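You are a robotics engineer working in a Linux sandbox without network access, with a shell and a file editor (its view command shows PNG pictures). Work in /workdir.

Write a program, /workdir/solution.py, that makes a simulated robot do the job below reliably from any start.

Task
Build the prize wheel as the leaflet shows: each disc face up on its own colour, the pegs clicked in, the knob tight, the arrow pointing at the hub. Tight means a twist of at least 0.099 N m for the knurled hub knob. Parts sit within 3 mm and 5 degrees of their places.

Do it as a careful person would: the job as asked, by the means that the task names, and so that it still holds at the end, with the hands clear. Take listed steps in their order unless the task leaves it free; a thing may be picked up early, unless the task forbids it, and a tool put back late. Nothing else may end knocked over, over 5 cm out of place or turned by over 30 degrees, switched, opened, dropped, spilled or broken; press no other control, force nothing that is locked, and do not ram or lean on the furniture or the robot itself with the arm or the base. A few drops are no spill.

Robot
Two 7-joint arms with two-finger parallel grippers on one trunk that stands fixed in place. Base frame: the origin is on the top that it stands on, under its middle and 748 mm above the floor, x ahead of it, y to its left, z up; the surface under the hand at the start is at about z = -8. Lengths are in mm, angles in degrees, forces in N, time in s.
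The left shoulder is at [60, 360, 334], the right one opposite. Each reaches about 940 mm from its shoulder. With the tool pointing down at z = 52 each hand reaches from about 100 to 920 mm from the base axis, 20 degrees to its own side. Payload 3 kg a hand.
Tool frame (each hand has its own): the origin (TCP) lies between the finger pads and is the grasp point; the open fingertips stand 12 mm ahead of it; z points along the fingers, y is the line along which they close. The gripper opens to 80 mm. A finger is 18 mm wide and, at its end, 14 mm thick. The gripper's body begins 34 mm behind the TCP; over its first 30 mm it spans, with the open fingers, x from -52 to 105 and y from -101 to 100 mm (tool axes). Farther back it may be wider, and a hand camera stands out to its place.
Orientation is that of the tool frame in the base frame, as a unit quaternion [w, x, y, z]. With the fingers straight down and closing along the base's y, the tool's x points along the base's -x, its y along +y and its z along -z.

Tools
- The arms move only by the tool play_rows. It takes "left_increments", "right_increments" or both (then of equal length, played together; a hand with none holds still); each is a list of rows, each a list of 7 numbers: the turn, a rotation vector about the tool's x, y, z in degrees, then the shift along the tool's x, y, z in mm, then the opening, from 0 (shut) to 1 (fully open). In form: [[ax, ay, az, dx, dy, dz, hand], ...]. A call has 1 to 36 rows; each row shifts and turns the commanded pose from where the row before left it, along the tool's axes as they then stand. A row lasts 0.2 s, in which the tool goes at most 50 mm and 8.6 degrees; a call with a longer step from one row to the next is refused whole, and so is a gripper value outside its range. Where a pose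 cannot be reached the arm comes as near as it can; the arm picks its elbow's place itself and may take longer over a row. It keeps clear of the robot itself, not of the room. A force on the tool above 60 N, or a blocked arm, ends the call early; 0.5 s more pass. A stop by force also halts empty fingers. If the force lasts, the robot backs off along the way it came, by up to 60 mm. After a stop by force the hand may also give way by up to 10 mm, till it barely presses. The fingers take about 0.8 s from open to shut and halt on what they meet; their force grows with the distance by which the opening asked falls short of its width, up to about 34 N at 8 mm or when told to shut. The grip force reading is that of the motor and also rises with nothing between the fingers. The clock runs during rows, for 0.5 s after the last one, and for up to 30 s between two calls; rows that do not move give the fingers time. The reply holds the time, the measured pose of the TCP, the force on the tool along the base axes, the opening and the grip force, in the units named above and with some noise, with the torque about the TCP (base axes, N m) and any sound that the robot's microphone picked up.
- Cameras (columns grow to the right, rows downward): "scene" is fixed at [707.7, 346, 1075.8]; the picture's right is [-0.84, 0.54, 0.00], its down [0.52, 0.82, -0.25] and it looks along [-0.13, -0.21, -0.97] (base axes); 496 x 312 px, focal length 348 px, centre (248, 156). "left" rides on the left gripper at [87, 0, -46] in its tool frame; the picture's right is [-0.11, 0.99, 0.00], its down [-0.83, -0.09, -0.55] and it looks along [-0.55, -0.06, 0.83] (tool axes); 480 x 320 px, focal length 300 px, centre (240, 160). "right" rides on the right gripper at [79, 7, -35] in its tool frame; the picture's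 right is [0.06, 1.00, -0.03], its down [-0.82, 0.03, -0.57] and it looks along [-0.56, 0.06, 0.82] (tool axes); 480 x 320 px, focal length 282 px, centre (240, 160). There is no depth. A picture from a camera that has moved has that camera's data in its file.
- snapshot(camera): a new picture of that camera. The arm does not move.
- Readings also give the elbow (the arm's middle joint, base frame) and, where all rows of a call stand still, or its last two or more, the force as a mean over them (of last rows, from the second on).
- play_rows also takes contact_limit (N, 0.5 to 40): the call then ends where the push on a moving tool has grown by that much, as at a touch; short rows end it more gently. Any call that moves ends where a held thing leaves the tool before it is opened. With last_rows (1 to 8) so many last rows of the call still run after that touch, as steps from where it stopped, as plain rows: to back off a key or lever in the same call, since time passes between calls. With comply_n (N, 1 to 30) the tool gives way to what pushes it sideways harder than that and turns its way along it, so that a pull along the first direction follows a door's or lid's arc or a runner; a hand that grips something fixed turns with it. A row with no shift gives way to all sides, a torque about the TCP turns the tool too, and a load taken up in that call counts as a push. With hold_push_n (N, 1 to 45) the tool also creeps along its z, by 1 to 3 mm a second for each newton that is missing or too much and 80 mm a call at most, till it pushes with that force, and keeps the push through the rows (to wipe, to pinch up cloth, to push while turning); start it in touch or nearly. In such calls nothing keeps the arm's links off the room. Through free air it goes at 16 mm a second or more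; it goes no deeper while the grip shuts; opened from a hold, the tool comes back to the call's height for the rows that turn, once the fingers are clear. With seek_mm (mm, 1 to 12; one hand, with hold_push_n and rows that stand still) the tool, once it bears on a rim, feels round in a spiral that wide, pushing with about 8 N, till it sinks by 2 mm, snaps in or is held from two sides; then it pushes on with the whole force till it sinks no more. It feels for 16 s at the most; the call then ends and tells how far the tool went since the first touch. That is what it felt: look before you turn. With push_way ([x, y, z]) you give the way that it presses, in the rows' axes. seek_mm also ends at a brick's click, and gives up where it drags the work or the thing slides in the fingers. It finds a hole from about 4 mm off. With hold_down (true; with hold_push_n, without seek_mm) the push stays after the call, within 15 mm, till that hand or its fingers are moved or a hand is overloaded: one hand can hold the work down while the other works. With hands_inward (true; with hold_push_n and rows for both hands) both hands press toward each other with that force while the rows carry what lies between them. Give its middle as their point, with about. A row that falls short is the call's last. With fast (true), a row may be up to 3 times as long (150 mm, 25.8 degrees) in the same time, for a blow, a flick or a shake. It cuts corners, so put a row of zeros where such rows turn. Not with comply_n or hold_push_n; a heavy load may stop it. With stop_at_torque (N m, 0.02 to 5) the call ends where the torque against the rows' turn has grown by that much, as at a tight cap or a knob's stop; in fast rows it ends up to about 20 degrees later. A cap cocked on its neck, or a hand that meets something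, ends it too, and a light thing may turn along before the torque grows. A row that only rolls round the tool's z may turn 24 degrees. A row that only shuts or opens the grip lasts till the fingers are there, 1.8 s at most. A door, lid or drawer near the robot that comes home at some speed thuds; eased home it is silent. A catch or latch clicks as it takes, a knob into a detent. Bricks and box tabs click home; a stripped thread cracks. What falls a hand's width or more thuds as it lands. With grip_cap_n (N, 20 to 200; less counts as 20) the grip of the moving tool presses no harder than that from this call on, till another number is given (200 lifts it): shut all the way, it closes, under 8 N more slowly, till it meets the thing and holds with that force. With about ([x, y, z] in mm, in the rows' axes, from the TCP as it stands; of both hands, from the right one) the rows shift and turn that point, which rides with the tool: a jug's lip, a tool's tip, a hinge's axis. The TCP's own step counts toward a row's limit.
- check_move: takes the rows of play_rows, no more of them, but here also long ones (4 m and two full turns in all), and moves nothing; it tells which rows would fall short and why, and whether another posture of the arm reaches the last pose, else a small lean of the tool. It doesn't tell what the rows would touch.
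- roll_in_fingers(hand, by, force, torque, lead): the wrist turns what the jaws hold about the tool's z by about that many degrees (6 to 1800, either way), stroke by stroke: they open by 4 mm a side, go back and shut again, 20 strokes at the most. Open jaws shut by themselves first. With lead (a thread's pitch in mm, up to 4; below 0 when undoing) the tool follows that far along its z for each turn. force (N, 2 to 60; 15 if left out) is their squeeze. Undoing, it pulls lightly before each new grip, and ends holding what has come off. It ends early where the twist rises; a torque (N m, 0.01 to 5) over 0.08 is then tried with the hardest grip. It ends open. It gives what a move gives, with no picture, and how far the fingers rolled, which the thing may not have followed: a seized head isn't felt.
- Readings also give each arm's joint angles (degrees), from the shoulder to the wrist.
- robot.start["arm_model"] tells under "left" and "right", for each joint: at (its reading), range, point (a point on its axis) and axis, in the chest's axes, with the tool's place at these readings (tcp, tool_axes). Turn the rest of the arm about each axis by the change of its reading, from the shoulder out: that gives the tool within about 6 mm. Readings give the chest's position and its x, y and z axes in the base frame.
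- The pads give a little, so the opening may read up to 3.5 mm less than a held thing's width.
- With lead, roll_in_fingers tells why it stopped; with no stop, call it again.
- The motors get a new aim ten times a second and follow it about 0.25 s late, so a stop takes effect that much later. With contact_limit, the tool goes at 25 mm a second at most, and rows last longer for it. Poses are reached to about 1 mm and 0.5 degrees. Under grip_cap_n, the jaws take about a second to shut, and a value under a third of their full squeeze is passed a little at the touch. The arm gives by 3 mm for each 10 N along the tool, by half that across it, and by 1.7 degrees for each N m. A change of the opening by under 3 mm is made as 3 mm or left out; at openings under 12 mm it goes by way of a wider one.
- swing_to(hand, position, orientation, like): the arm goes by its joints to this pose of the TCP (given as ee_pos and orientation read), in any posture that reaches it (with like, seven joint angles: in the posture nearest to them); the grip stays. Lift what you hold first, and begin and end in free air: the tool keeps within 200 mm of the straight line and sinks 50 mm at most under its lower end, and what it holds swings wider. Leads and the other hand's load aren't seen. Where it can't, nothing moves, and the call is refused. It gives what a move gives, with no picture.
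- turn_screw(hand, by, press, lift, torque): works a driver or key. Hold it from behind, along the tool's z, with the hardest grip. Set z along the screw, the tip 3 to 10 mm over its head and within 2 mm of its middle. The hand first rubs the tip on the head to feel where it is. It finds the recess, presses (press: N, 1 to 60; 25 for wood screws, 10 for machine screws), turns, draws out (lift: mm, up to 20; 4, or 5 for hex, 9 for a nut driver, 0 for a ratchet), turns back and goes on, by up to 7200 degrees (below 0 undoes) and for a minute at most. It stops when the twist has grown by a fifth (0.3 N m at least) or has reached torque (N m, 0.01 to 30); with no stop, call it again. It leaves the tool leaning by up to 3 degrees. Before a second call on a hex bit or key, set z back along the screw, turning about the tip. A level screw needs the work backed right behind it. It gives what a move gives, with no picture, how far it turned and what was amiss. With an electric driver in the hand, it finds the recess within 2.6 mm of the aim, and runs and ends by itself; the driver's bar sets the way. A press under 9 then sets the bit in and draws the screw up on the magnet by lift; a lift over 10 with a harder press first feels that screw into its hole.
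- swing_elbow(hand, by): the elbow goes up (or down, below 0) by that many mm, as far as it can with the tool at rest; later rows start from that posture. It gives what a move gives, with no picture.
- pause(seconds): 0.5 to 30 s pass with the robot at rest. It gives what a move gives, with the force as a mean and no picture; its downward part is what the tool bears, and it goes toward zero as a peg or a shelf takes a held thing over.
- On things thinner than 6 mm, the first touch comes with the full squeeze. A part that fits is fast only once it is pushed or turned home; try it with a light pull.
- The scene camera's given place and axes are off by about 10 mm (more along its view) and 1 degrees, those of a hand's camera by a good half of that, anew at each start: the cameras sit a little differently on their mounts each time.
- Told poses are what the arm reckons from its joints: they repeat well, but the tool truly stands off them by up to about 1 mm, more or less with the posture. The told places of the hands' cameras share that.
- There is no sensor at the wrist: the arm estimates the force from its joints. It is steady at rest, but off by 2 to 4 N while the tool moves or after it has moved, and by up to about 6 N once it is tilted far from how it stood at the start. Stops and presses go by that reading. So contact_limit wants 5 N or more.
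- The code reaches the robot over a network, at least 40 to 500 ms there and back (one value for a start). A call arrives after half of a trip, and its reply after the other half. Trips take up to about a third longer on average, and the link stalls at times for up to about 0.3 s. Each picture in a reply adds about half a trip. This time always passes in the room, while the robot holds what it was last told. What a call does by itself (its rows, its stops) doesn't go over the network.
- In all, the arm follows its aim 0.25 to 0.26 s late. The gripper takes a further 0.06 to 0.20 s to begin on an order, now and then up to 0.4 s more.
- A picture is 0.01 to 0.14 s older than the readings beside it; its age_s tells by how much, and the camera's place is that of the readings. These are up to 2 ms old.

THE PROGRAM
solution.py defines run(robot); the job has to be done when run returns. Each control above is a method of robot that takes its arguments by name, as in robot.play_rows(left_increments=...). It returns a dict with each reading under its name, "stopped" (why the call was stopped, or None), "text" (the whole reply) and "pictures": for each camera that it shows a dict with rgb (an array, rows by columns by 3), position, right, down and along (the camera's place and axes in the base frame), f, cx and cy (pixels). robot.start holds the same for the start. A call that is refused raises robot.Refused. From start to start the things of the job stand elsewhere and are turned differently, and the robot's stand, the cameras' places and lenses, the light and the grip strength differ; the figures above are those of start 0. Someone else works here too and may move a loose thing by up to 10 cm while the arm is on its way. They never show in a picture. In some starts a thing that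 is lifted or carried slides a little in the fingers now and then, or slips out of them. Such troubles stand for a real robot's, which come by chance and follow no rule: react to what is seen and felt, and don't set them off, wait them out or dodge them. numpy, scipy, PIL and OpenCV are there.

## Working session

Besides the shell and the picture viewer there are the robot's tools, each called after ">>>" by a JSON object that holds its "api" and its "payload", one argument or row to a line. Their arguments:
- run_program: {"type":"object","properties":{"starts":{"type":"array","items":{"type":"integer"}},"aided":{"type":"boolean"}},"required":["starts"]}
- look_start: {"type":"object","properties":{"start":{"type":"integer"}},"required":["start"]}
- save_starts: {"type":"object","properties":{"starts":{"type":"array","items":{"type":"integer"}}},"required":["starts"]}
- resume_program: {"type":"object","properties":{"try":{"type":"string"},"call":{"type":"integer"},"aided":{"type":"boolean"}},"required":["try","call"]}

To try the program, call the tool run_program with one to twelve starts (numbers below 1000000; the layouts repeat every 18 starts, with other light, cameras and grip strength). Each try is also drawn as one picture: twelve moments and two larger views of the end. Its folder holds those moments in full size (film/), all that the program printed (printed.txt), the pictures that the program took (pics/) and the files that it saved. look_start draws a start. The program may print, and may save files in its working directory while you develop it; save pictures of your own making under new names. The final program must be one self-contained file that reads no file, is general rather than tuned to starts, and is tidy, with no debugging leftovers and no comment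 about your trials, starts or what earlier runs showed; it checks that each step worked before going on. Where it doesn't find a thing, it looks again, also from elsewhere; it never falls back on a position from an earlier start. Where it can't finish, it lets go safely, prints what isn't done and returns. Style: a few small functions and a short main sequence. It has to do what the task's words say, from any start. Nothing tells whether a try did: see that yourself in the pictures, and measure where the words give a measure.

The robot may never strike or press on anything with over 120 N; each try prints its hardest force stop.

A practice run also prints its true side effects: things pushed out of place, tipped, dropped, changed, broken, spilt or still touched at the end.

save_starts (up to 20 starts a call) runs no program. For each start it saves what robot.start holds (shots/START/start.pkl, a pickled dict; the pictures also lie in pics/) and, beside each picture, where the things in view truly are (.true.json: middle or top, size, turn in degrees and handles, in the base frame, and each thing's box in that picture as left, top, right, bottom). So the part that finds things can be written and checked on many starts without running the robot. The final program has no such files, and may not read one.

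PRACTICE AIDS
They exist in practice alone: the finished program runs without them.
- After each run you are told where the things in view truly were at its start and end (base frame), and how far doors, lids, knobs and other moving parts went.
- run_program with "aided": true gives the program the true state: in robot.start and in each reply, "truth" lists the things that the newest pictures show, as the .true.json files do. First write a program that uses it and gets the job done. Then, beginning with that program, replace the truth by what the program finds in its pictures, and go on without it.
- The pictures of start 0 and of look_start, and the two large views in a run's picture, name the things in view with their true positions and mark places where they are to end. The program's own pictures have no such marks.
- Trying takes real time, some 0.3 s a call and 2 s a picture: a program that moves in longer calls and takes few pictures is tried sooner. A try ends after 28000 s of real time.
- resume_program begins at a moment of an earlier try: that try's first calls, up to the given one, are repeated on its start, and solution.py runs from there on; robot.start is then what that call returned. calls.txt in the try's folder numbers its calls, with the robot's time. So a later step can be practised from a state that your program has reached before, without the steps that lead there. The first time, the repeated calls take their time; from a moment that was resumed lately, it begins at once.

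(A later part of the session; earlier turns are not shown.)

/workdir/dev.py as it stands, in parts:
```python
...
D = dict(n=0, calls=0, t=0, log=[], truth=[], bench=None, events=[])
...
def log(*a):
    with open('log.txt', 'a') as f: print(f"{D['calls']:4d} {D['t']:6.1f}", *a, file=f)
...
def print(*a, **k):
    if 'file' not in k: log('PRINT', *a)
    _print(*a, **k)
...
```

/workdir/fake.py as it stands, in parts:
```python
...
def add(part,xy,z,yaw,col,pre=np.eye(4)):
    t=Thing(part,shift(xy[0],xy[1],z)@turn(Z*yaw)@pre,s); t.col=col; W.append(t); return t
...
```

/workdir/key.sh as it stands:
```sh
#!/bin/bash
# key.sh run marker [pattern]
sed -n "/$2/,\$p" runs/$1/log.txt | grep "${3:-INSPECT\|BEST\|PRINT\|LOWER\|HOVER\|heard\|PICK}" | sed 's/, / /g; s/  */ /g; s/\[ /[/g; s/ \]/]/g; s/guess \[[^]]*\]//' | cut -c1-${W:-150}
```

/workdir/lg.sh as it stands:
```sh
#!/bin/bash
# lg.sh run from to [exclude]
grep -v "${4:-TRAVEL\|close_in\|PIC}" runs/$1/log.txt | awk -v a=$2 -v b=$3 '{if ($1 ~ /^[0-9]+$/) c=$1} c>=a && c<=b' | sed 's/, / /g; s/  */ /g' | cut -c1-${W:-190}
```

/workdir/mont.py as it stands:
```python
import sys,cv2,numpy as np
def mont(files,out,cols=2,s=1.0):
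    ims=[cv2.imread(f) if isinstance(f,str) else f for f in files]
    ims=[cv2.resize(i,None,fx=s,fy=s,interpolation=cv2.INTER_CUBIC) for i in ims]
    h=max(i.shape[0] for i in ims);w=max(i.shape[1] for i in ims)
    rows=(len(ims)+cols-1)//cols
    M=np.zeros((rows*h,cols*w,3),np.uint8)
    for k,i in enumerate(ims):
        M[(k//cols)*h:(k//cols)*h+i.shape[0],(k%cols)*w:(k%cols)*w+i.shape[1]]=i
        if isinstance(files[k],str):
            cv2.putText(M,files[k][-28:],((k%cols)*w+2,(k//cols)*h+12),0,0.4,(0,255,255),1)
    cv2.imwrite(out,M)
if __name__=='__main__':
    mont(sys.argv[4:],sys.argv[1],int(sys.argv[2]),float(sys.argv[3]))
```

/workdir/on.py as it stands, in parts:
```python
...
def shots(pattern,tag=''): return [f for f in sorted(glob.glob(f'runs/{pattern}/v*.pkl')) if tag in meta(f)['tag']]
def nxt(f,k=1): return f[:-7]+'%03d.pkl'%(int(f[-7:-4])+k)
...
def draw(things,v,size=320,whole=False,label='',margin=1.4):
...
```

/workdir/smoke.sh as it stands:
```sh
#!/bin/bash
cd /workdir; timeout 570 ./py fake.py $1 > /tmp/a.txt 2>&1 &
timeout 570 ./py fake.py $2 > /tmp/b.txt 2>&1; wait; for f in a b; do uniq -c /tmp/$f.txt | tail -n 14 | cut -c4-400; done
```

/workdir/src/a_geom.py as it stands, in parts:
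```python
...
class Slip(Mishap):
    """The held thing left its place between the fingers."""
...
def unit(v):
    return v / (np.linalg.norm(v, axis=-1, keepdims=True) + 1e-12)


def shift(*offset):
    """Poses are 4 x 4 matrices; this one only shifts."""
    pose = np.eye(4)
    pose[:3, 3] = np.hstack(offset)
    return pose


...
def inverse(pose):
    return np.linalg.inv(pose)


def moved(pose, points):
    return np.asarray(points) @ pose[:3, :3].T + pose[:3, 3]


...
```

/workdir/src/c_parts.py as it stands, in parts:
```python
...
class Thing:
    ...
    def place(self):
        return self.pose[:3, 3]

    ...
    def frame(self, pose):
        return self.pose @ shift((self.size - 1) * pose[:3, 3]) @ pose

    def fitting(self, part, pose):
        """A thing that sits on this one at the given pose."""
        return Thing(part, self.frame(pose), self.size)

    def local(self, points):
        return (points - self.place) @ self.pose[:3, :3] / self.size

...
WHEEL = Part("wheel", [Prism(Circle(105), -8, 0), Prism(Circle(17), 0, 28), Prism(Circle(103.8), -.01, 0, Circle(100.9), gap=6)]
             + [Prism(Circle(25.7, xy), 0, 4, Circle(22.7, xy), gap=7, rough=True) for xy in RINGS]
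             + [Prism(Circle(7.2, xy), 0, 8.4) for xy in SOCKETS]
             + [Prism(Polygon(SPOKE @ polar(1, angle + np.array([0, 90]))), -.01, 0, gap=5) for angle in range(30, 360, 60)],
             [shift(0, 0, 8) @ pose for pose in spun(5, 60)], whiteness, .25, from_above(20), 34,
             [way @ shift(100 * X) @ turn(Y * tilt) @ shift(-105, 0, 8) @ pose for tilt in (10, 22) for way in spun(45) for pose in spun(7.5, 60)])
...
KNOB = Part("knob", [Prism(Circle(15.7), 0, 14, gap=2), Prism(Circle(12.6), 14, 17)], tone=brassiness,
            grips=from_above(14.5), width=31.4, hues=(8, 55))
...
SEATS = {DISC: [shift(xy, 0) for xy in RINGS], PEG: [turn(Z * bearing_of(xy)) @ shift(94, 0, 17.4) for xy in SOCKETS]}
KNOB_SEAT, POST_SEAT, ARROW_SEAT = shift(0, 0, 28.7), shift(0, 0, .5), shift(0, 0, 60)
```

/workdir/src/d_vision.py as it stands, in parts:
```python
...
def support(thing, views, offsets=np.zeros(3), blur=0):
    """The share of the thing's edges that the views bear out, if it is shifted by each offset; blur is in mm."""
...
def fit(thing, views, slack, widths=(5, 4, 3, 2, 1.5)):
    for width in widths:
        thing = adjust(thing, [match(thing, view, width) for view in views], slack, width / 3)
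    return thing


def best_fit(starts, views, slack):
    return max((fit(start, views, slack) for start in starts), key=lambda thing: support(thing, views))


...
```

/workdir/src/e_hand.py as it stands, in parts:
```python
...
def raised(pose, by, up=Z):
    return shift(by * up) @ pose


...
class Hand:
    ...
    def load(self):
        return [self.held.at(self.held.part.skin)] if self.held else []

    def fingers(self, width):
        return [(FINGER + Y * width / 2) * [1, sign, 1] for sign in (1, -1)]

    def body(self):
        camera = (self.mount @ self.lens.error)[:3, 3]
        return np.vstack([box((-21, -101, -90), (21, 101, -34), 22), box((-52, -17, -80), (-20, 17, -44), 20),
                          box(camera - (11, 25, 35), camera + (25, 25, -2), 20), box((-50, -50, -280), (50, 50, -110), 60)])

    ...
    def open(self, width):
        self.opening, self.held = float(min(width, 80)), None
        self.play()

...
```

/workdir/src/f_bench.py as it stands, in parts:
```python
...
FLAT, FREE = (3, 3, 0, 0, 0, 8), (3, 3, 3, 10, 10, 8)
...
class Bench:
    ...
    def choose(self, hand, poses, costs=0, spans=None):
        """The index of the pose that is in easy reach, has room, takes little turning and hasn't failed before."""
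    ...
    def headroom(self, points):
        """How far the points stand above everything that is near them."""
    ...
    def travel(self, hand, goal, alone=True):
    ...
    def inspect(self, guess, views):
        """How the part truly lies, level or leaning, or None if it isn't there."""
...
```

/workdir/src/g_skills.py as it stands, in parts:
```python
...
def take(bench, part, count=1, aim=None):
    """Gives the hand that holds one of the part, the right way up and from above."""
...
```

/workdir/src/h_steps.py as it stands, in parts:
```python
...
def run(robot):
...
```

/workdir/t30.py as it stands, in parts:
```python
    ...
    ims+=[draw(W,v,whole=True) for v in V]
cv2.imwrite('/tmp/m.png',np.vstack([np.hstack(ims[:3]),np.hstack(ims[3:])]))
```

```bash
cd /workdir; cat build.py; cat > ex/drop.py <<'E'

DROPPED = set()
_hover_d = hover
def hover(bench, hand, base, seats, height):
    part = hand.held.part
    rng = D.setdefault('rng', np.random.default_rng(int(bench.size * 1e6)))
    if part not in DROPPED and part.name in DROP and (part not in SEATS or len(bench.filled[part]) >= 3):
        DROPPED.add(part)
        goals = [base.frame(seat) @ inverse(hand.held.pose) for seat in seats]
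        goal = raised(goals[bench.choose(hand, goals)], height + 10)
        back = (hand.pose - goal)[:2, 3]
        d = rng.uniform(25, 150) if part is WHEEL else rng.uniform(10, np.linalg.norm(back))
        pose = shift(unit(back) * d, 0) @ goal
        cloud = np.vstack([*hand.fingers(hand.span), hand.body(), *hand.load()])
        pose = raised(pose, max(0, 12 - bench.headroom(moved(pose, cloud))))
        bench.travel(hand, pose)
        log('DROP', part.name, d, hand.pose[:3, 3])
        hand.open(hand.width + 8); hand.open(0)
        raise Slip(f"the {part.name} was dropped on purpose")
    return _hover_d(bench, hand, base, seats, height)
DROP = 'bearing wheel knob disc peg post arrow'
E
./smoke.sh "9 flip=1" "10 slip=bearing,wheel,post,disc,knob" 2>&1 | tail -20
```

```text
import glob,sys,pickle
src=''.join(open(f).read() for f in sorted(glob.glob('src/*.py')))
a=dict(x.split('=') for x in sys.argv[1:])
if 'final' not in a:
    st=pickle.load(open(a['resume'],'rb')) if 'resume' in a else None
    src+=open('dev.py').read()+f"\nnan=np.nan\nRESUME={st!r}\nSKIP=[{a.get('skip','')}]\nLIMIT={a.get('limit',2500)}\n"+(open('ex/arm.py').read() if st else '')
    if 'extra' in a: src+='\n'+open(a['extra']).read()
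open('solution.py','w').write(src); compile(src,'s','exec'); print(len(src.splitlines()),'lines')
   1 end 723.2000000000248 calls 547 pics 143
   1 cpu 99 [('wh', 0, 0, 20), ('be', 0, 0, 1), ('kn', 0, 0, 47), ('po', -57, 117, 0), ('di', -12, 59, 20), ('di', -45, -40, 20), ('di', 11, -59, 20), ('di', -57, 20, 20), ('di', 55, -20, 24), ('di', 45, 39, 20), ('pe', -29, -83, 36), ('pe', -87, -17, 36), ('pe', 86, 17, 36), ('pe', 57, -66, 36), ('pe', -58, 66, 36), ('pe', 28, 83, 36), ('ar', -57, 117, 57)]
   1 Mishap: the bearing slipped out of the fingers
   1 Mishap: the wheel slipped out of the fingers
   1 Mishap: the knob slipped out of the fingers
   1 Mishap: the disc slipped out of the fingers
   1 Mishap: the post slipped out of the fingers
   1 end 859.200000000046 calls 677 pics 195
   1 cpu 147 [('wh', 0, 0, 20), ('be', 0, 0, 1), ('kn', 0, 0, 47), ('po', -93, 92, 0), ('di', -52, -30, 20), ('di', 53, -30, 20), ('di', 52, 30, 20), ('di', 0, -60, 20), ('di', 0, 60, 20), ('di', -52, 30, 20), ('pe', 44, -76, 36), ('pe', -44, -77, 36), ('pe', 88, 0, 36), ('pe', -89, 0, 36), ('pe', -45, 76, 36), ('pe', 44, 77, 36), ('ar', -93, 92, 57)]
```

```bash
cd /workdir && grep "===== arrow" runs/027_start22/log.txt | head -1; n=$(grep "===== arrow" runs/027_start22/log.txt | head -1 | awk '{printf "%04d",$1}'); python3 build.py resume=runs/027_start22/s$n.pkl limit=2400
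```

```text
 629 1095.9 ===== arrow_points
1583 lines
```

>>> {"api": "resume_program", "payload": {
  "try": "027_start22",
  "call": 629,
  "aided": true
}}

```text
start 22: the program ran to its end; ended at 1169 s after 47 calls; force stops 0; side effects: none; picture: runs/028_start22/film.png
truly, at the start (base frame, mm): prize wheel stand middle [498.0, 38.0, 33.0], turned 79.0 degrees; nylon bearing middle [661.0, -171.0, 13.0], turned 28.0 degrees; six-colour prize wheel middle [469.0, -257.0, 26.0], turned -49.0 degrees; red prize disc middle [342.0, 359.0, 2.0], turned 19.0 degrees; yellow prize disc middle [468.0, 446.0, 15.0], turned 68.0 degrees; green prize disc middle [479.0, 245.0, 15.0], turned 25.0 degrees; orange prize disc middle [335.0, 442.0, 2.0], turned -119.0 degrees; blue prize disc middle [403.0, 294.0, 15.0], turned 72.0 degrees; purple prize disc middle [521.0, 352.0, 15.0], turned -121.0 degrees; pointer post middle [635.0, -344.0, 45.0], turned 85.0 degrees; arrow pointer middle [560.0, 511.0, 1.0], turned -176.0 degrees; rim peg middle [573.0, 256.0, 13.0], turned 67.0 degrees; rim peg middle [618.0, 294.0, 13.0], turned 58.0 degrees; rim peg middle [597.0, 386.0, 13.0], turned 66.0 degrees; rim peg middle [682.0, 242.0, 13.0], turned -126.0 degrees; rim peg middle [695.0, 331.0, 13.0], turned 81.0 degrees
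truly, at the end (base frame, mm): prize wheel stand middle [498.0, 37.0, 33.0], turned 78.0 degrees; six-colour prize wheel middle [498.0, 36.0, 45.0], turned 48.0 degrees; red prize disc middle [542.0, 86.0, 43.0], turned 53.0 degrees; yellow prize disc middle [477.0, 99.0, 43.0], turned 42.0 degrees; green prize disc middle [433.0, 49.0, 43.0], turned 134.0 degrees; orange prize disc middle [454.0, -13.0, 43.0], turned 154.0 degrees; blue prize disc middle [519.0, -26.0, 43.0], turned 29.0 degrees; purple prize disc middle [563.0, 23.0, 43.0], turned -117.0 degrees; pointer post middle [419.0, 157.0, 52.0], turned 123.0 degrees; arrow pointer middle [425.0, 149.0, 83.0], turned 125.0 degrees; rim peg middle [590.0, 67.0, 54.0], turned 95.0 degrees; rim peg middle [425.0, 101.0, 54.0], turned -147.0 degrees; rim peg middle [517.0, 131.0, 54.0], turned 150.0 degrees; knurled hub knob middle [498.0, 37.0, 74.0], turned -127.0 degrees; yellow station plug middle [469.0, 521.0, 0.0], turned 90.0 degrees; green station plug middle [454.0, -403.0, 0.0], turned -90.0 degrees
end 1168.8 calls 676 pics 11
```

```bash
cd /workdir && W=170 ./key.sh 028_start22 "arrow_points" "INSPECT\|BEST\|PRINT\|feel\|LOWER\|HOVER\|grip.open\|=====" | head -24
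```

```text
 630 0.0 ===== arrow_points
 639 1112.9 INSPECT  0.43 -> arrow [551.4 510.3 -5.8] tilt 0 ERR [1.3 -0.2 -0.6] true tilt 0 arrow c 0.45
 639 1112.9 BEST_GRIP [583.6 512.2 10.8] x [-1. -0.1 -0.] open 33 crowd 0.3 z [0. 0. -1.]
 645 1121.3 l grasp.feel_to 5 [583.5 512.8 10.2] F [3.0 0.9 1.2] w 33.0 q [-6 125 9 20 -19] 
 646 1122.5 l grip.open 1 [583.4 512.9 10.0] F [2.2 0.3 1.3] w 13.4 q [-6 125 9 20 -19] 
 649 1131.3 l lay_down.feel_to 19 [548.7 383.6 22.4] F [2.5 1.9 1.5] w 13.4 q [1 137 -1 16 -32] {'stopped': 'TOUCH'}
 655 1139.0 INSPECT  1.00 -> arrow [520.5 399.4 6.9] tilt 0 ERR [1.1 -0.4 0.1] true tilt 0 arrow c 0.49
 655 1139.0 BEST_GRIP [520.5 399.4 21.4] x [-1. 0.2 -0.] open 41 crowd 0.2 z [0. -0. -1.]
 661 1147.4 l grasp.feel_to 5 [520.1 399.1 22.3] F [2.4 1.3 1.3] w 41.3 q [2 142 -4 13 -11] 
 662 1148.8 l grip.open 1 [520.1 399.1 22.3] F [2.4 1.3 1.3] w 25.9 q [2 142 -4 13 -11] 
 665 1152.9 HOVER goal [420.2 156.4 91.5] x [-0.8 0.6 0.] crowd 0.1 held [0.3 -0.6 15.7] arrow [418.7 156.2 115.8] tilt 0 ERR [-1. -1.1 -0.] true tilt 0 arrow 
 669 1158.7 l lower.feel_to 10 [420.7 155.7 91.8] F [2.6 1.4 0.6] w 25.6 q [19 153 -8 19 0] {'stopped': 'TOUCH'}
 669 1158.7 LOWER 0.3 off [0.5 -0.7]
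 671 1160.6 ===== arrow_points
 676 1168.8 PRINT end 1168.8 calls 676 pics 11
```

```bash
cd /workdir; python3 build.py limit=2600 extra=ex/drop.py
```

```text
1604 lines
```

>>> {"api": "run_program", "payload": {
  "starts": [36,39,41,44],
  "aided": true
}}

```text
start 36: the program ran to its end; ended at 638 s after 290 calls; force stops 0; side effects: none; picture: runs/029_start36/film.png
truly, at the start (base frame, mm): prize wheel stand middle [511.0, 15.0, 30.0], turned 95.0 degrees; nylon bearing middle [642.0, -191.0, 11.0], turned 160.0 degrees; six-colour prize wheel middle [468.0, -267.0, 23.0], turned -127.0 degrees; red prize disc middle [514.0, 431.0, 12.0], turned 16.0 degrees; yellow prize disc middle [407.0, 376.0, 12.0], turned 110.0 degrees; green prize disc middle [480.0, 348.0, 12.0], turned 98.0 degrees; orange prize disc middle [368.0, 284.0, 12.0], turned 136.0 degrees; blue prize disc middle [426.0, 438.0, 12.0], turned 64.0 degrees; purple prize disc middle [430.0, 264.0, 12.0], turned -127.0 degrees; pointer post middle [631.0, -354.0, 42.0], turned -149.0 degrees; arrow pointer middle [589.0, 513.0, -2.0], turned 98.0 degrees; rim peg middle [574.0, 165.0, -2.0], turned 131.0 degrees; rim peg middle [571.0, 255.0, 22.0], turned 24.0 degrees; rim peg middle [592.0, 339.0, 22.0], turned 128.0 degrees; rim peg middle [695.0, 117.0, -2.0], turned 23.0 degrees; rim peg middle [657.0, 218.0, 10.0], turned 156.0 degrees
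truly, at the end (base frame, mm): prize wheel stand middle [511.0, 15.0, 30.0], turned 95.0 degrees; six-colour prize wheel middle [511.0, 16.0, 42.0], turned -10.0 degrees; red prize disc middle [514.0, 431.0, 12.0], turned 16.0 degrees; yellow prize disc middle [407.0, 376.0, 12.0], turned 110.0 degrees; green prize disc middle [480.0, 348.0, 12.0], turned 98.0 degrees; orange prize disc middle [368.0, 284.0, 12.0], turned 136.0 degrees; blue prize disc middle [426.0, 438.0, 12.0], turned 64.0 degrees; purple prize disc middle [430.0, 264.0, 12.0], turned -127.0 degrees; pointer post middle [631.0, -355.0, 42.0], turned -149.0 degrees; arrow pointer middle [589.0, 513.0, -2.0], turned 98.0 degrees; rim peg middle [574.0, 165.0, -2.0], turned 131.0 degrees; rim peg middle [571.0, 255.0, 22.0], turned 24.0 degrees; rim peg middle [592.0, 339.0, 22.0], turned 128.0 degrees; rim peg middle [695.0, 117.0, -2.0], turned 23.0 degrees; rim peg middle [657.0, 218.0, 10.0], turned 156.0 degrees; rim peg middle [656.0, 270.0, 10.0], turned 85.0 degrees
Mishap: the bearing was dropped on purpose
Mishap: the wheel was dropped on purpose
Mishap: the knob was dropped on purpose
Mishap: the knob is no longer where it was
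Mishap: the knob is no longer where it was
Mishap: the knob is no longer where it was
Mishap: the knob does not get tight
Mishap: no knob is to be seen
Not done: knob, disc, peg, disc, post, arrow
end 637.5 calls 290 pics 108

start 39: the program ran to its end; ended at 503 s after 262 calls; force stops 0; side effects: pw knob was dropped, not set down; picture: runs/029_start39/film.png
truly, at the start (base frame, mm): prize wheel stand middle [500.0, 110.0, 31.0], turned 77.0 degrees; nylon bearing middle [671.0, -122.0, 2.0], turned 36.0 degrees; six-colour prize wheel middle [451.0, -210.0, 24.0], turned 2.0 degrees; red prize disc middle [342.0, 401.0, 3.0], turned 144.0 degrees; yellow prize disc middle [563.0, 450.0, 15.0], turned 156.0 degrees; green prize disc middle [412.0, 312.0, 15.0], turned 33.0 degrees; orange prize disc middle [328.0, 488.0, 3.0], turned -111.0 degrees; blue prize disc middle [519.0, 504.0, 15.0], turned 3.0 degrees; purple prize disc middle [486.0, 296.0, 15.0], turned 7.0 degrees; pointer post middle [606.0, -282.0, 42.0], turned 9.0 degrees; arrow pointer middle [690.0, 432.0, 13.0], turned 27.0 degrees; rim peg middle [577.0, 260.0, 2.0], turned -69.0 degrees; rim peg middle [586.0, 350.0, 23.0], turned 2.0 degrees; rim peg middle [616.0, 402.0, 13.0], turned -123.0 degrees; rim peg middle [619.0, 253.0, 6.0], turned -133.0 degrees; rim peg middle [664.0, 304.0, 13.0], turned 97.0 degrees
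truly, at the end (base frame, mm): prize wheel stand middle [501.0, 110.0, 31.0], turned 77.0 degrees; six-colour prize wheel middle [501.0, 110.0, 42.0], turned 1.0 degrees; red prize disc middle [342.0, 401.0, 3.0], turned 144.0 degrees; yellow prize disc middle [563.0, 450.0, 15.0], turned 156.0 degrees; green prize disc middle [412.0, 312.0, 15.0], turned 33.0 degrees; orange prize disc middle [328.0, 488.0, 3.0], turned -111.0 degrees; blue prize disc middle [519.0, 504.0, 15.0], turned 3.0 degrees; purple prize disc middle [486.0, 296.0, 15.0], turned 7.0 degrees; pointer post middle [606.0, -282.0, 42.0], turned 9.0 degrees; arrow pointer middle [690.0, 432.0, 13.0], turned 27.0 degrees; rim peg middle [577.0, 260.0, 2.0], turned -69.0 degrees; rim peg middle [586.0, 350.0, 23.0], turned 2.0 degrees; rim peg middle [616.0, 402.0, 13.0], turned -123.0 degrees; rim peg middle [619.0, 253.0, 6.0], turned -133.0 degrees; rim peg middle [664.0, 304.0, 13.0], turned 97.0 degrees; rim peg middle [687.0, 357.0, 13.0], turned -156.0 degrees
Mishap: the bearing was dropped on purpose
Mishap: the wheel was dropped on purpose
Mishap: the knob is no longer where it was
Mishap: the fingers shut without the knob
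Mishap: the knob was dropped on purpose
Mishap: the fingers met something beside the knob
Mishap: the knob is no longer where it was
Mishap: the fingers met something beside the knob
Not done: knob, disc, peg, disc, post, arrow
end 502.7 calls 262 pics 96

start 41: the program ran to its end; ended at 1216 s after 595 calls; force stops 0; side effects: none; picture: runs/029_start41/film.png
truly, at the start (base frame, mm): prize wheel stand middle [465.0, 71.0, 25.0], turned 77.0 degrees; nylon bearing middle [667.0, -10.0, -4.0], turned -112.0 degrees; six-colour prize wheel middle [452.0, -234.0, 19.0], turned 177.0 degrees; red prize disc middle [526.0, 353.0, 9.0], turned -89.0 degrees; yellow prize disc middle [424.0, 337.0, 9.0], turned -72.0 degrees; green prize disc middle [411.0, 252.0, 9.0], turned -37.0 degrees; orange prize disc middle [384.0, 488.0, -2.0], turned 62.0 degrees; blue prize disc middle [479.0, 297.0, 9.0], turned 2.0 degrees; purple prize disc middle [472.0, 423.0, 9.0], turned -27.0 degrees; pointer post middle [625.0, -269.0, 36.0], turned 76.0 degrees; arrow pointer middle [568.0, 559.0, -4.0], turned 156.0 degrees; rim peg middle [588.0, 289.0, 20.0], turned 100.0 degrees; rim peg middle [599.0, 331.0, 7.0], turned 106.0 degrees; rim peg middle [585.0, 378.0, 18.0], turned 123.0 degrees; rim peg middle [633.0, 271.0, 18.0], turned -2.0 degrees; rim peg middle [700.0, 271.0, -4.0], turned -77.0 degrees
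truly, at the end (base frame, mm): prize wheel stand middle [465.0, 69.0, 25.0], turned 77.0 degrees; six-colour prize wheel middle [465.0, 69.0, 36.0], turned 172.0 degrees; red prize disc middle [560.0, 197.0, 11.0], turned 175.0 degrees; yellow prize disc middle [428.0, 23.0, 34.0], turned 85.0 degrees; green prize disc middle [487.0, 14.0, 34.0], turned -32.0 degrees; orange prize disc middle [524.0, 61.0, 34.0], turned 175.0 degrees; blue prize disc middle [502.0, 115.0, 34.0], turned -21.0 degrees; purple prize disc middle [444.0, 125.0, 34.0], turned -66.0 degrees; pointer post middle [625.0, -269.0, 36.0], turned 76.0 degrees; arrow pointer middle [568.0, 559.0, -4.0], turned 156.0 degrees; rim peg middle [598.0, 332.0, 8.0], turned 135.0 degrees; rim peg middle [585.0, 378.0, 18.0], turned 123.0 degrees; rim peg middle [700.0, 271.0, -4.0], turned -77.0 degrees; rim peg middle [635.0, 373.0, 8.0], turned 151.0 degrees; knurled hub knob middle [465.0, 69.0, 62.0], turned -47.0 degrees; red station plug middle [456.0, 510.0, -4.0], turned -132.0 degrees
Mishap: the bearing was dropped on purpose
Mishap: the wheel was dropped on purpose
Mishap: the knob was dropped on purpose
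Mishap: the disc was dropped on purpose
Mishap: the disc is no longer where it was
Mishap: no disc is to be seen
Mishap: no disc is to be seen
Mishap: no disc is to be seen
Mishap: no disc is to be seen
Mishap: no disc is to be seen
Not done: disc, peg, disc, post, arrow
end 1215.5 calls 595 pics 211

start 44: the program ran to its end; ended at 654 s after 289 calls; force stops 0; side effects: none; picture: runs/029_start44/film.png
truly, at the start (base frame, mm): prize wheel stand middle [530.0, 57.0, 35.0], turned 85.0 degrees; nylon bearing middle [631.0, -199.0, 14.0], turned -14.0 degrees; six-colour prize wheel middle [465.0, -234.0, 27.0], turned 145.0 degrees; red prize disc middle [366.0, 385.0, 10.0], turned -40.0 degrees; yellow prize disc middle [522.0, 328.0, 16.0], turned -147.0 degrees; green prize disc middle [354.0, 206.0, 3.0], turned 64.0 degrees; orange prize disc middle [378.0, 463.0, 11.0], turned -122.0 degrees; blue prize disc middle [490.0, 238.0, 16.0], turned -137.0 degrees; purple prize disc middle [512.0, 434.0, 16.0], turned -19.0 degrees; pointer post middle [618.0, -351.0, 47.0], turned 65.0 degrees; arrow pointer middle [593.0, 450.0, 14.0], turned 105.0 degrees; rim peg middle [637.0, 198.0, 1.0], turned -95.0 degrees; rim peg middle [555.0, 274.0, 14.0], turned 130.0 degrees; rim peg middle [619.0, 322.0, 14.0], turned -154.0 degrees; rim peg middle [652.0, 251.0, 26.0], turned -125.0 degrees; rim peg middle [701.0, 249.0, 14.0], turned 131.0 degrees
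truly, at the end (base frame, mm): prize wheel stand middle [526.0, 55.0, 35.0], turned 86.0 degrees; six-colour prize wheel middle [526.0, 55.0, 47.0], turned -110.0 degrees; red prize disc middle [366.0, 385.0, 10.0], turned -40.0 degrees; yellow prize disc middle [522.0, 328.0, 16.0], turned -147.0 degrees; green prize disc middle [354.0, 206.0, 3.0], turned 64.0 degrees; orange prize disc middle [378.0, 463.0, 11.0], turned -122.0 degrees; blue prize disc middle [490.0, 238.0, 16.0], turned -137.0 degrees; purple prize disc middle [512.0, 434.0, 16.0], turned -19.0 degrees; pointer post middle [618.0, -351.0, 47.0], turned 65.0 degrees; arrow pointer middle [593.0, 450.0, 14.0], turned 105.0 degrees; rim peg middle [637.0, 198.0, 1.0], turned -95.0 degrees; rim peg middle [555.0, 274.0, 14.0], turned 130.0 degrees; rim peg middle [619.0, 322.0, 14.0], turned -154.0 degrees; rim peg middle [652.0, 251.0, 26.0], turned -125.0 degrees; rim peg middle [701.0, 249.0, 14.0], turned 131.0 degrees; rim peg middle [683.0, 303.0, 14.0], turned -178.0 degrees
Mishap: the bearing was dropped on purpose
Mishap: the wheel was dropped on purpose
Mishap: the knob was dropped on purpose
Mishap: the knob does not get tight
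Mishap: the knob is no longer where it was
Mishap: the fingers met something beside the knob
Mishap: the knob is no longer where it was
Mishap: the knob is no longer where it was
Not done: knob, disc, peg, disc, post, arrow
end 653.4 calls 289 pics 104
```

```bash
cd /workdir; for s in 36 39 44; do echo == $s; W=135 ./key.sh 029_start$s "DROP knob" "DROP\|INSPECT\|BEST\|PRINT\|take.pick\|LOWER\|grip.open" | head -14; done; echo == 41; W=135 ./key.sh 029_start41 "DROP disc" "DROP\|INSPECT.*\(red\|None\)\|PRINT" | head
```

```text
== 36
 140 306.4 DROP knob 173.9023205773112 [579.5 -144.4 111.5]
 142 309.2 PRINT Mishap: the knob was dropped on purpose
 157 333.7 INSPECT  0.35 -> None 
 161 341.5 INSPECT  0.34 -> knob [438.3 27.6 29.3] tilt 31 c 0.43
 161 341.5 BEST_GRIP [445.8 27. 42.] x [0.7 -0.5 -0.5] open 46 crowd 19.2 z [-0.5 0. -0.9]
 163 346.3 PIC 56 right screw_knob.take.pick
 163 346.3 PRINT Mishap: the knob is no longer where it was
 178 376.2 INSPECT  0.30 -> None 
 182 384.2 INSPECT  0.19 -> knob [544.2 64.9 30.1] tilt 28 c 0.39
 182 384.2 BEST_GRIP [551.2 65.2 43.1] x [-0.9 0. 0.5] open 46 crowd 12.0 z [-0.5 -0. -0.9]
 184 387.7 PIC 66 right screw_knob.take.pick
 184 387.7 PRINT Mishap: the knob is no longer where it was
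 199 414.0 INSPECT  0.27 -> None 
 203 426.1 INSPECT  0.16 -> knob [544.8 68.3 29.] tilt 31 c 0.35
== 39
 179 347.4 DROP knob 112.71621398779779 [546.7 7.1 108.9]
 181 350.5 PRINT Mishap: the knob was dropped on purpose
 196 373.0 INSPECT  0.32 -> knob [547.9 8.1 14.3] tilt 15 c 0.36
 196 373.0 BEST_GRIP [545.8 5.4 27.5] x [-0.5 -0.8 -0.3] open 36 crowd 8.6 z [0.2 0.2 -1.]
 198 376.2 PIC 70 right screw_knob.take.pick
 202 381.3 PRINT Mishap: the fingers met something beside the knob
 217 413.7 INSPECT  0.19 -> knob [522.4 162.7 30.7] tilt 27 c 0.34
 217 413.7 BEST_GRIP [528.6 162.9 42.8] x [-0.6 -0.7 0.3] open 44 crowd 11.6 z [-0.5 -0. -0.9]
 219 417.1 PIC 78 right screw_knob.take.pick
 219 417.1 PRINT Mishap: the knob is no longer where it was
 234 449.3 INSPECT  0.36 -> None 
 250 478.3 INSPECT  0.19 -> None 
 254 488.3 INSPECT  0.28 -> knob [548.1 8.3 15.] tilt 19 c 0.37
 254 488.3 BEST_GRIP [545.2 4.9 27.9] x [-0.9 0.3 -0.1] open 44 crowd 11.7 z [0.2 0.2 -0.9]
== 44
 143 321.8 DROP knob 286.04936122121387 [613.7 -219.5 118.5]
 145 324.8 PRINT Mishap: the knob was dropped on purpose
 160 351.6 INSPECT  0.45 -> knob [614.3 -219.6 9.2] tilt 0 c 0.48
 160 351.6 BEST_GRIP [614.3 -219.6 24.6] x [-1. -0. -0.] open 47 crowd 0.5 z [0. 0. -1.]
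 162 355.8 PIC 54 right screw_knob.take.pick
 167 365.1 r grip.open 1 [614.0 -219.3 24.5] F [0.8 0.9 1.6] w 32.7 q [-11 120 14 26 5] 
 174 376.8 LOWER 7.1 off [-0.6 -0.3]
 181 422.1 PRINT Mishap: the knob does not get tight
 196 450.1 INSPECT  0.19 -> None 
 206 468.2 INSPECT  0.25 -> knob [561. 1. 34.7] tilt 29 c 0.42
 206 468.2 BEST_GRIP [568.4 1.3 48.2] x [-0. -1. 0.] open 47 crowd 11.8 z [-0.5 -0. -0.9]
 208 472.8 PIC 68 right screw_knob.take.pick
 208 472.8 PRINT Mishap: the knob is no longer where it was
 223 504.8 INSPECT  0.16 -> knob [561.2 1.9 34.1] tilt 30 c 0.43
== 41
 303 710.7 DROP disc 71.36198357139224 [433.9 146. 78.]
 305 713.0 PRINT Mishap: the disc was dropped on purpose
 403 865.8 INSPECT  0.27 -> disc [562.4 196.2 2.5] tilt 22 ERR [-0. 0.1 -2.] true tilt 90 red pr c 0.32
 405 869.2 PRINT Mishap: the disc is no longer where it was
 440 918.6 PRINT Mishap: no disc is to be seen
 480 987.3 PRINT Mishap: no disc is to be seen
 515 1051.5 PRINT Mishap: no disc is to be seen
 555 1136.3 PRINT Mishap: no disc is to be seen
 592 1206.8 PRINT Mishap: no disc is to be seen
 593 1209.0 PRINT Not done: disc peg disc post arrow
```

```bash
cd /workdir && cat > raw.py <<'E'
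import sys,cv2,numpy as np
# raw.py cols run:n run:n ...
cols=int(sys.argv[1]); ims=[]; run=None
for a in sys.argv[2:]:
    if ':' in a: run,a=a.split(':')
    im=cv2.resize(cv2.imread(f'runs/{run.replace("/","_start")}/v{int(a):03d}.png'),(480,320)); cv2.putText(im,f'{run}:{a}',(2,12),0,.45,(0,0,0),3); cv2.putText(im,f'{run}:{a}',(2,12),0,.45,(0,255,255),1); ims.append(im)
while len(ims)%cols: ims.append(0*ims[0])
cv2.imwrite('/tmp/m.png',np.vstack([np.hstack(ims[i:i+cols]) for i in range(0,len(ims),cols)]))
E
for s in 36 39 44; do sed -n '/DROP knob/,$p' runs/029_start$s/log.txt | grep PIC | head -16 | awk '{printf "%s:%s ",$4,substr($6,length($6)-14)}'; echo; done;  grep -B8 "865.8 INSPECT" runs/029_start41/log.txt | grep PIC; ./py raw.py 3 029/36:47 49 51 029/39:68 69 63 029/44:52 53 56
```

```text
47:view_wheel.look 48:view_wheel.look 49:.find.scan.look 50:.find.scan.look 51:.find.scan.look 52:look_round.look 53:look_round.look 54:look_round.look 55:look_round.look 56:_knob.take.pick 57:view_wheel.look 58:view_wheel.look 59:.find.scan.look 60:.find.scan.look 61:.find.scan.look 62:look_round.look 
63:view_wheel.look 64:view_wheel.look 65:.find.scan.look 66:.find.scan.look 67:.find.scan.look 68:look_round.look 69:look_round.look 70:_knob.take.pick 71:view_wheel.look 72:view_wheel.look 73:.find.scan.look 74:.find.scan.look 75:.find.scan.look 76:look_round.look 77:look_round.look 78:_knob.take.pick 
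47:view_wheel.look 48:view_wheel.look 49:.find.scan.look 50:.find.scan.look 51:.find.scan.look 52:look_round.look 53:look_round.look 54:_knob.take.pick held:0. 55:nob.hover.hover 56:view_wheel.look 57:view_wheel.look 58:.find.scan.look 59:.find.scan.look 60:.find.scan.look 61:look_round.look 
 401  862.5 PIC 124 left place_disc.take.find.look_round.look
 403  865.8 PIC 125 left place_disc.take.find.look_round.look
```

View /tmp/m.png

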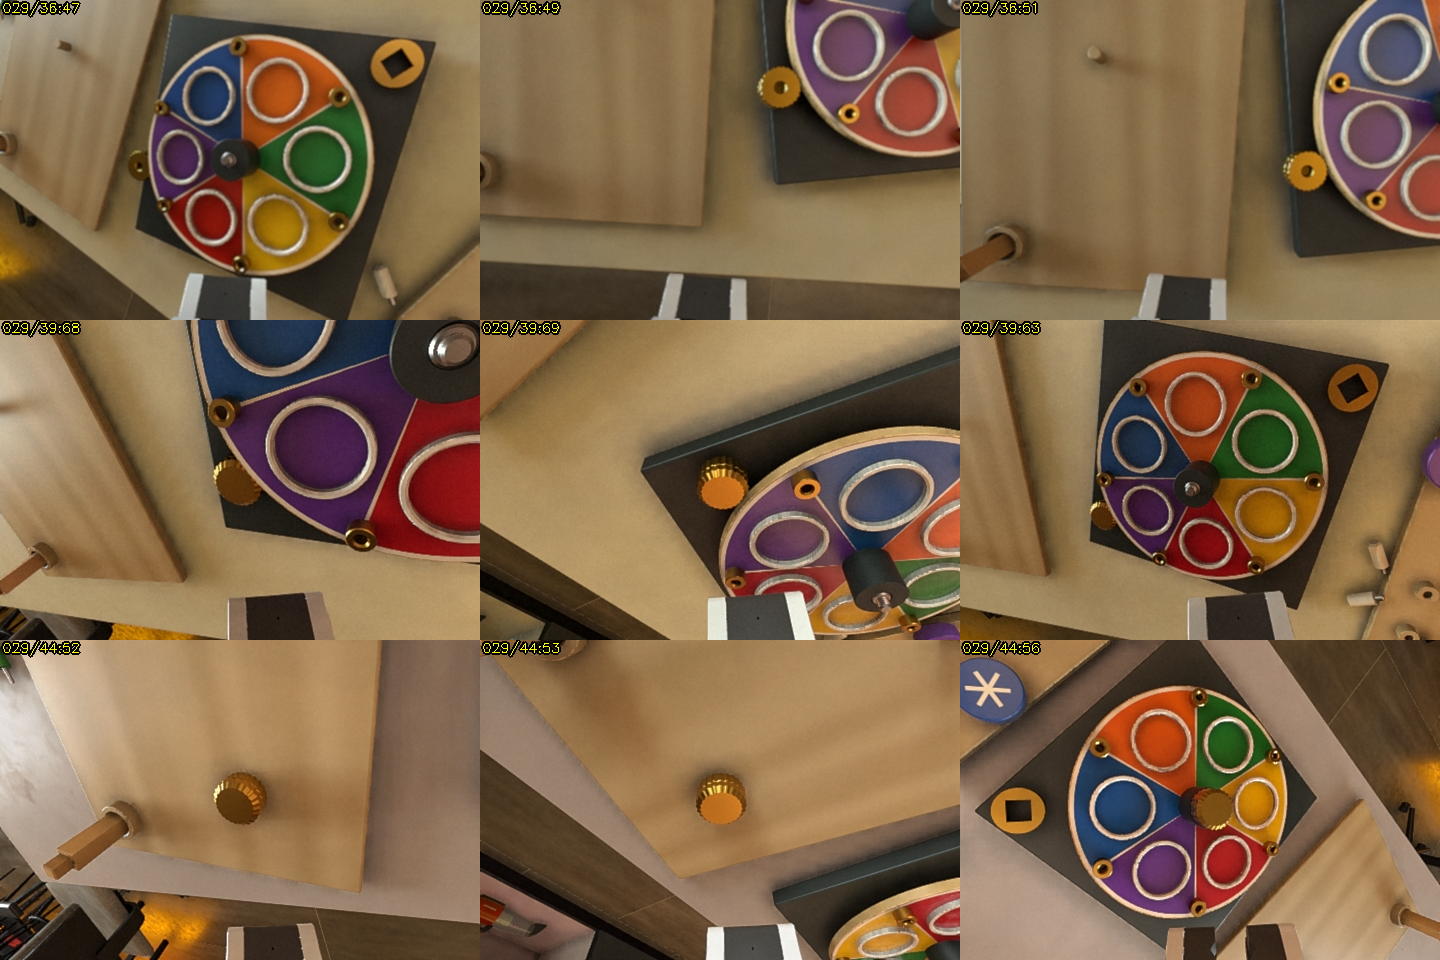

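```bash
cd /workdir && W=260 ./lg.sh 029_start44 168 181; W=260 ./lg.sh 029_start41 150 200 | grep -A4 "LOWER" | head -8; echo; W=135 ./key.sh 029_start39 "knob_is_tight" "DROP\|INSPECT\|BEST\|PRINT\|take.pick\|LOWER\|grip.open\|knob \[" | head -16; sed -n '175,180p' runs/029_start44/calls.txt | cut -c1-400
```

```text
 168 366.7 r grasp.move 3 [613.8 -219.9 48.0] F [-0.6 0.7 -2.4] w 32.7 q [-12 121 13 28 6] 
 169 370.1 r travel.fly 11 [531.2 55.2 109.7] F [0.1 0.1 -2.0] w 32.7 q [-14 109 11 40 54] 
 170 370.1 HOVER goal [531.4 55.2 83.7] x [-0.9 0.3 0. ] crowd 0.2 held [-0.4 0. 15.3] knob [531.5 55. 94.4] tilt 0
 174 376.8 r lower.feel_to 8 [530.8 54.9 90.8] F [-2.2 -1.5 -3.9] w 32.7 q [-13 109 12 38 53] {'stopped': 'TOUCH'}
 174 376.8 LOWER 7.1 off [-0.6 -0.3]
 175 409.3 r screw_knob 0 [534.8 55.9 99.3] F [-1.1 0.7 0.2] w 0.0 q [ 13 108 -12 41 -42] {'stopped': 'the grip shut on nothing' 'fingers ': '250.0' 'strokes': '2'}
 176 411.8 r screw_knob 0 [534.8 55.9 99.2] F [-1.2 0.6 0.1] w 0.0 q [ 13 108 -12 41 -42] {'stopped': 'the jaws are shut and hold nothing'}
 177 414.3 r screw_knob 0 [534.8 55.9 99.2] F [-1.2 0.6 0.2] w 0.0 q [ 13 108 -12 41 -42] {'stopped': 'the jaws are shut and hold nothing'}
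 178 416.8 r screw_knob 0 [534.8 55.9 99.2] F [-1.2 0.5 0.1] w 0.0 q [ 13 108 -12 41 -42] {'stopped': 'the jaws are shut and hold nothing'}
 179 419.2 r screw_knob 0 [534.8 55.9 99.2] F [-1.4 0.8 0.0] w 0.0 q [ 13 108 -12 41 -42] {'stopped': 'the jaws are shut and hold nothing'}
 180 420.6 r let_go.open 1 [534.8 55.9 99.2] F [-1.4 0.7 0.1] w 10.0 q [ 13 108 -12 41 -42] 
 181 422.1 r let_go.move 2 [534.9 55.7 129.2] F [-0.1 0.8 -0.6] w 10.0 q [ 14 108 -11 44 -42] 
 181 422.1 PRINT Mishap: the knob does not get tight
 170 314.8 LOWER 7.0 off [ 0.3 -0.6]
 171 379.2 r screw_knob 0 [464.3 69.4 75.6] F [-0.6 0.4 -0.8] w 45.0 q [-28 117 28 34 119] {'fingers ': '980.0' 'strokes': '6'}
 172 443.9 r screw_knob 0 [465.0 68.2 71.8] F [0.2 1.6 -0.1] w 45.0 q [-29 118 30 34 119] {'fingers ': '900.0' 'strokes': '6'}
 173 482.2 r screw_knob 0 [464.5 68.5 70.7] F [0.9 -0.3 -0.5] w 45.0 q [ -2 119 2 29 20] {'stopped': 'the twist at the wrist rose to the torque asked for' 'fingers ': '268.0' 'strokes': '4'}
 174 483.4 r let_go.open 1 [464.5 68.5 70.7] F [0.9 -0.4 -0.4] w 53.9 q [ -2 119 2 29 20] 

 131 267.6 INSPECT  0.46 -> knob [593.6 -233.8 7.9] tilt 0 c 0.44
 131 267.6 BEST_GRIP [593.6 -233.8 21.5] x [0.3 -1. -0.] open 44 crowd 0.8 z [-0. 0. -1.]
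 133 271.0 PIC 46 right screw_knob.take.pick
 133 271.0 PRINT Mishap: the knob is no longer where it was
 0.40 hue 23 knob [593.6 -233.9 7.9] tilt 0
 148 296.0 INSPECT  0.40 -> knob [593.5 -233.8 7.9] tilt 0 c 0.44
 148 296.0 BEST_GRIP [593.5 -233.8 21.5] x [-0.9 0.5 -0.] open 44 crowd 1.2 z [0. -0. -1.]
 150 299.6 PIC 54 right screw_knob.take.pick
 155 307.1 r grip.open 1 [593.4 -233.3 22.1] F [0.4 -0.2 0.5] w 0.0 q [-19 124 27 24 24] 
 155 307.1 PRINT Mishap: the fingers shut without the knob
 0.48 hue 23 knob [614.6 -150.9 7.9] tilt 0
 170 331.9 INSPECT  0.48 -> knob [614.9 -151.1 7.9] tilt 0 c 0.45
 170 331.9 BEST_GRIP [614.9 -151.1 21.5] x [-0.9 -0.5 -0.] open 44 crowd 0.6 z [0. 0. -1.]
 172 335.3 PIC 62 right screw_knob.take.pick
 177 343.3 r grip.open 1 [614.7 -150.8 21.8] F [-0.6 0.4 0.9] w 29.4 q [-15 115 20 29 -23] 
 179 347.4 DROP knob 112.71621398779779 [546.7 7.1 108.9]
175 409.3 s roll_in_fingers
176 411.8 s roll_in_fingers
177 414.3 s roll_in_fingers
178 416.8 s roll_in_fingers
179 419.2 s roll_in_fingers
180 420.6 s play_rows
```

```bash
cd /workdir
cat > t31.py <<'E'
from on import *
ims=[]
V=[load(f'runs/029_start44/v{n:03d}.pkl') for n in (56,57)]; b=load('runs/029_start44/v058.pkl').bench; w=b.fixed['wheel']
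k=best_fit([w.fitting(KNOB,raised(KNOB_SEAT,h)) for h in (0,4,8)],V,(2,2,2,5,5)); print(w.local(k.place),k.tilt,support(k,V),w.place)
ims+=[draw([k],v,margin=2.5) for v in V]
for f in shots('02[4-9]*','screw_knob.take.pick'):
    v=load(f); V=[load(nxt(f,-2)),load(nxt(f,-1))]; b=v.bench; kn=[t for t in V[1].bench.loose if t.part is KNOB]
    g=min(kn,key=lambda t:np.linalg.norm(t.place[:2]-v.hand.pose[:2,3])); t=b.inspect(g,V)
    if t is None or t.tilt>10: continue
    seen=fit(t,V+[v,v],FLAT[:2]); r=support(seen,[v])/support(t,V); print(v.name,f'{support(seen,[v]):.2f} {r:.2f}',end='; ')
    if r<.62: ims.append(draw([seen],v,margin=2,label=f'{r:.2f}'))
cv2.imwrite('/tmp/m.png',np.hstack(ims[:5]))
E
./py t31.py
```

```text
[-1.33 -0.24 25.56] 8.303500099023099 0.35221070268471477 [526.46  53.48  37.95]
024/10:026 0.48 0.93; 024/12:026 0.35 0.73; 024/13:026 0.32 0.74; 024/17:026 0.33 0.82; 024/2:026 0.50 1.06; 024/7:026 0.42 1.00; 024/9:026 0.53 1.13; 024/9:038 0.56 1.20; 027/21:031 0.49 1.17; 027/22:031 0.48 1.18; 027/23:031 0.51 0.97; 027/26:031 0.00 0.00; 027/26:039 0.47 0.99; 027/29:043 0.50 1.03; 027/33:031 0.44 1.08; 027/34:031 0.48 1.09; 029/36:046 0.28 0.70; 029/39:046 0.15 0.32; 029/39:054 0.00 0.00; 029/39:062 0.43 0.93; 029/41:046 0.38 0.72; 029/44:046 0.56 1.12; 029/44:054 0.43 0.87; 
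```

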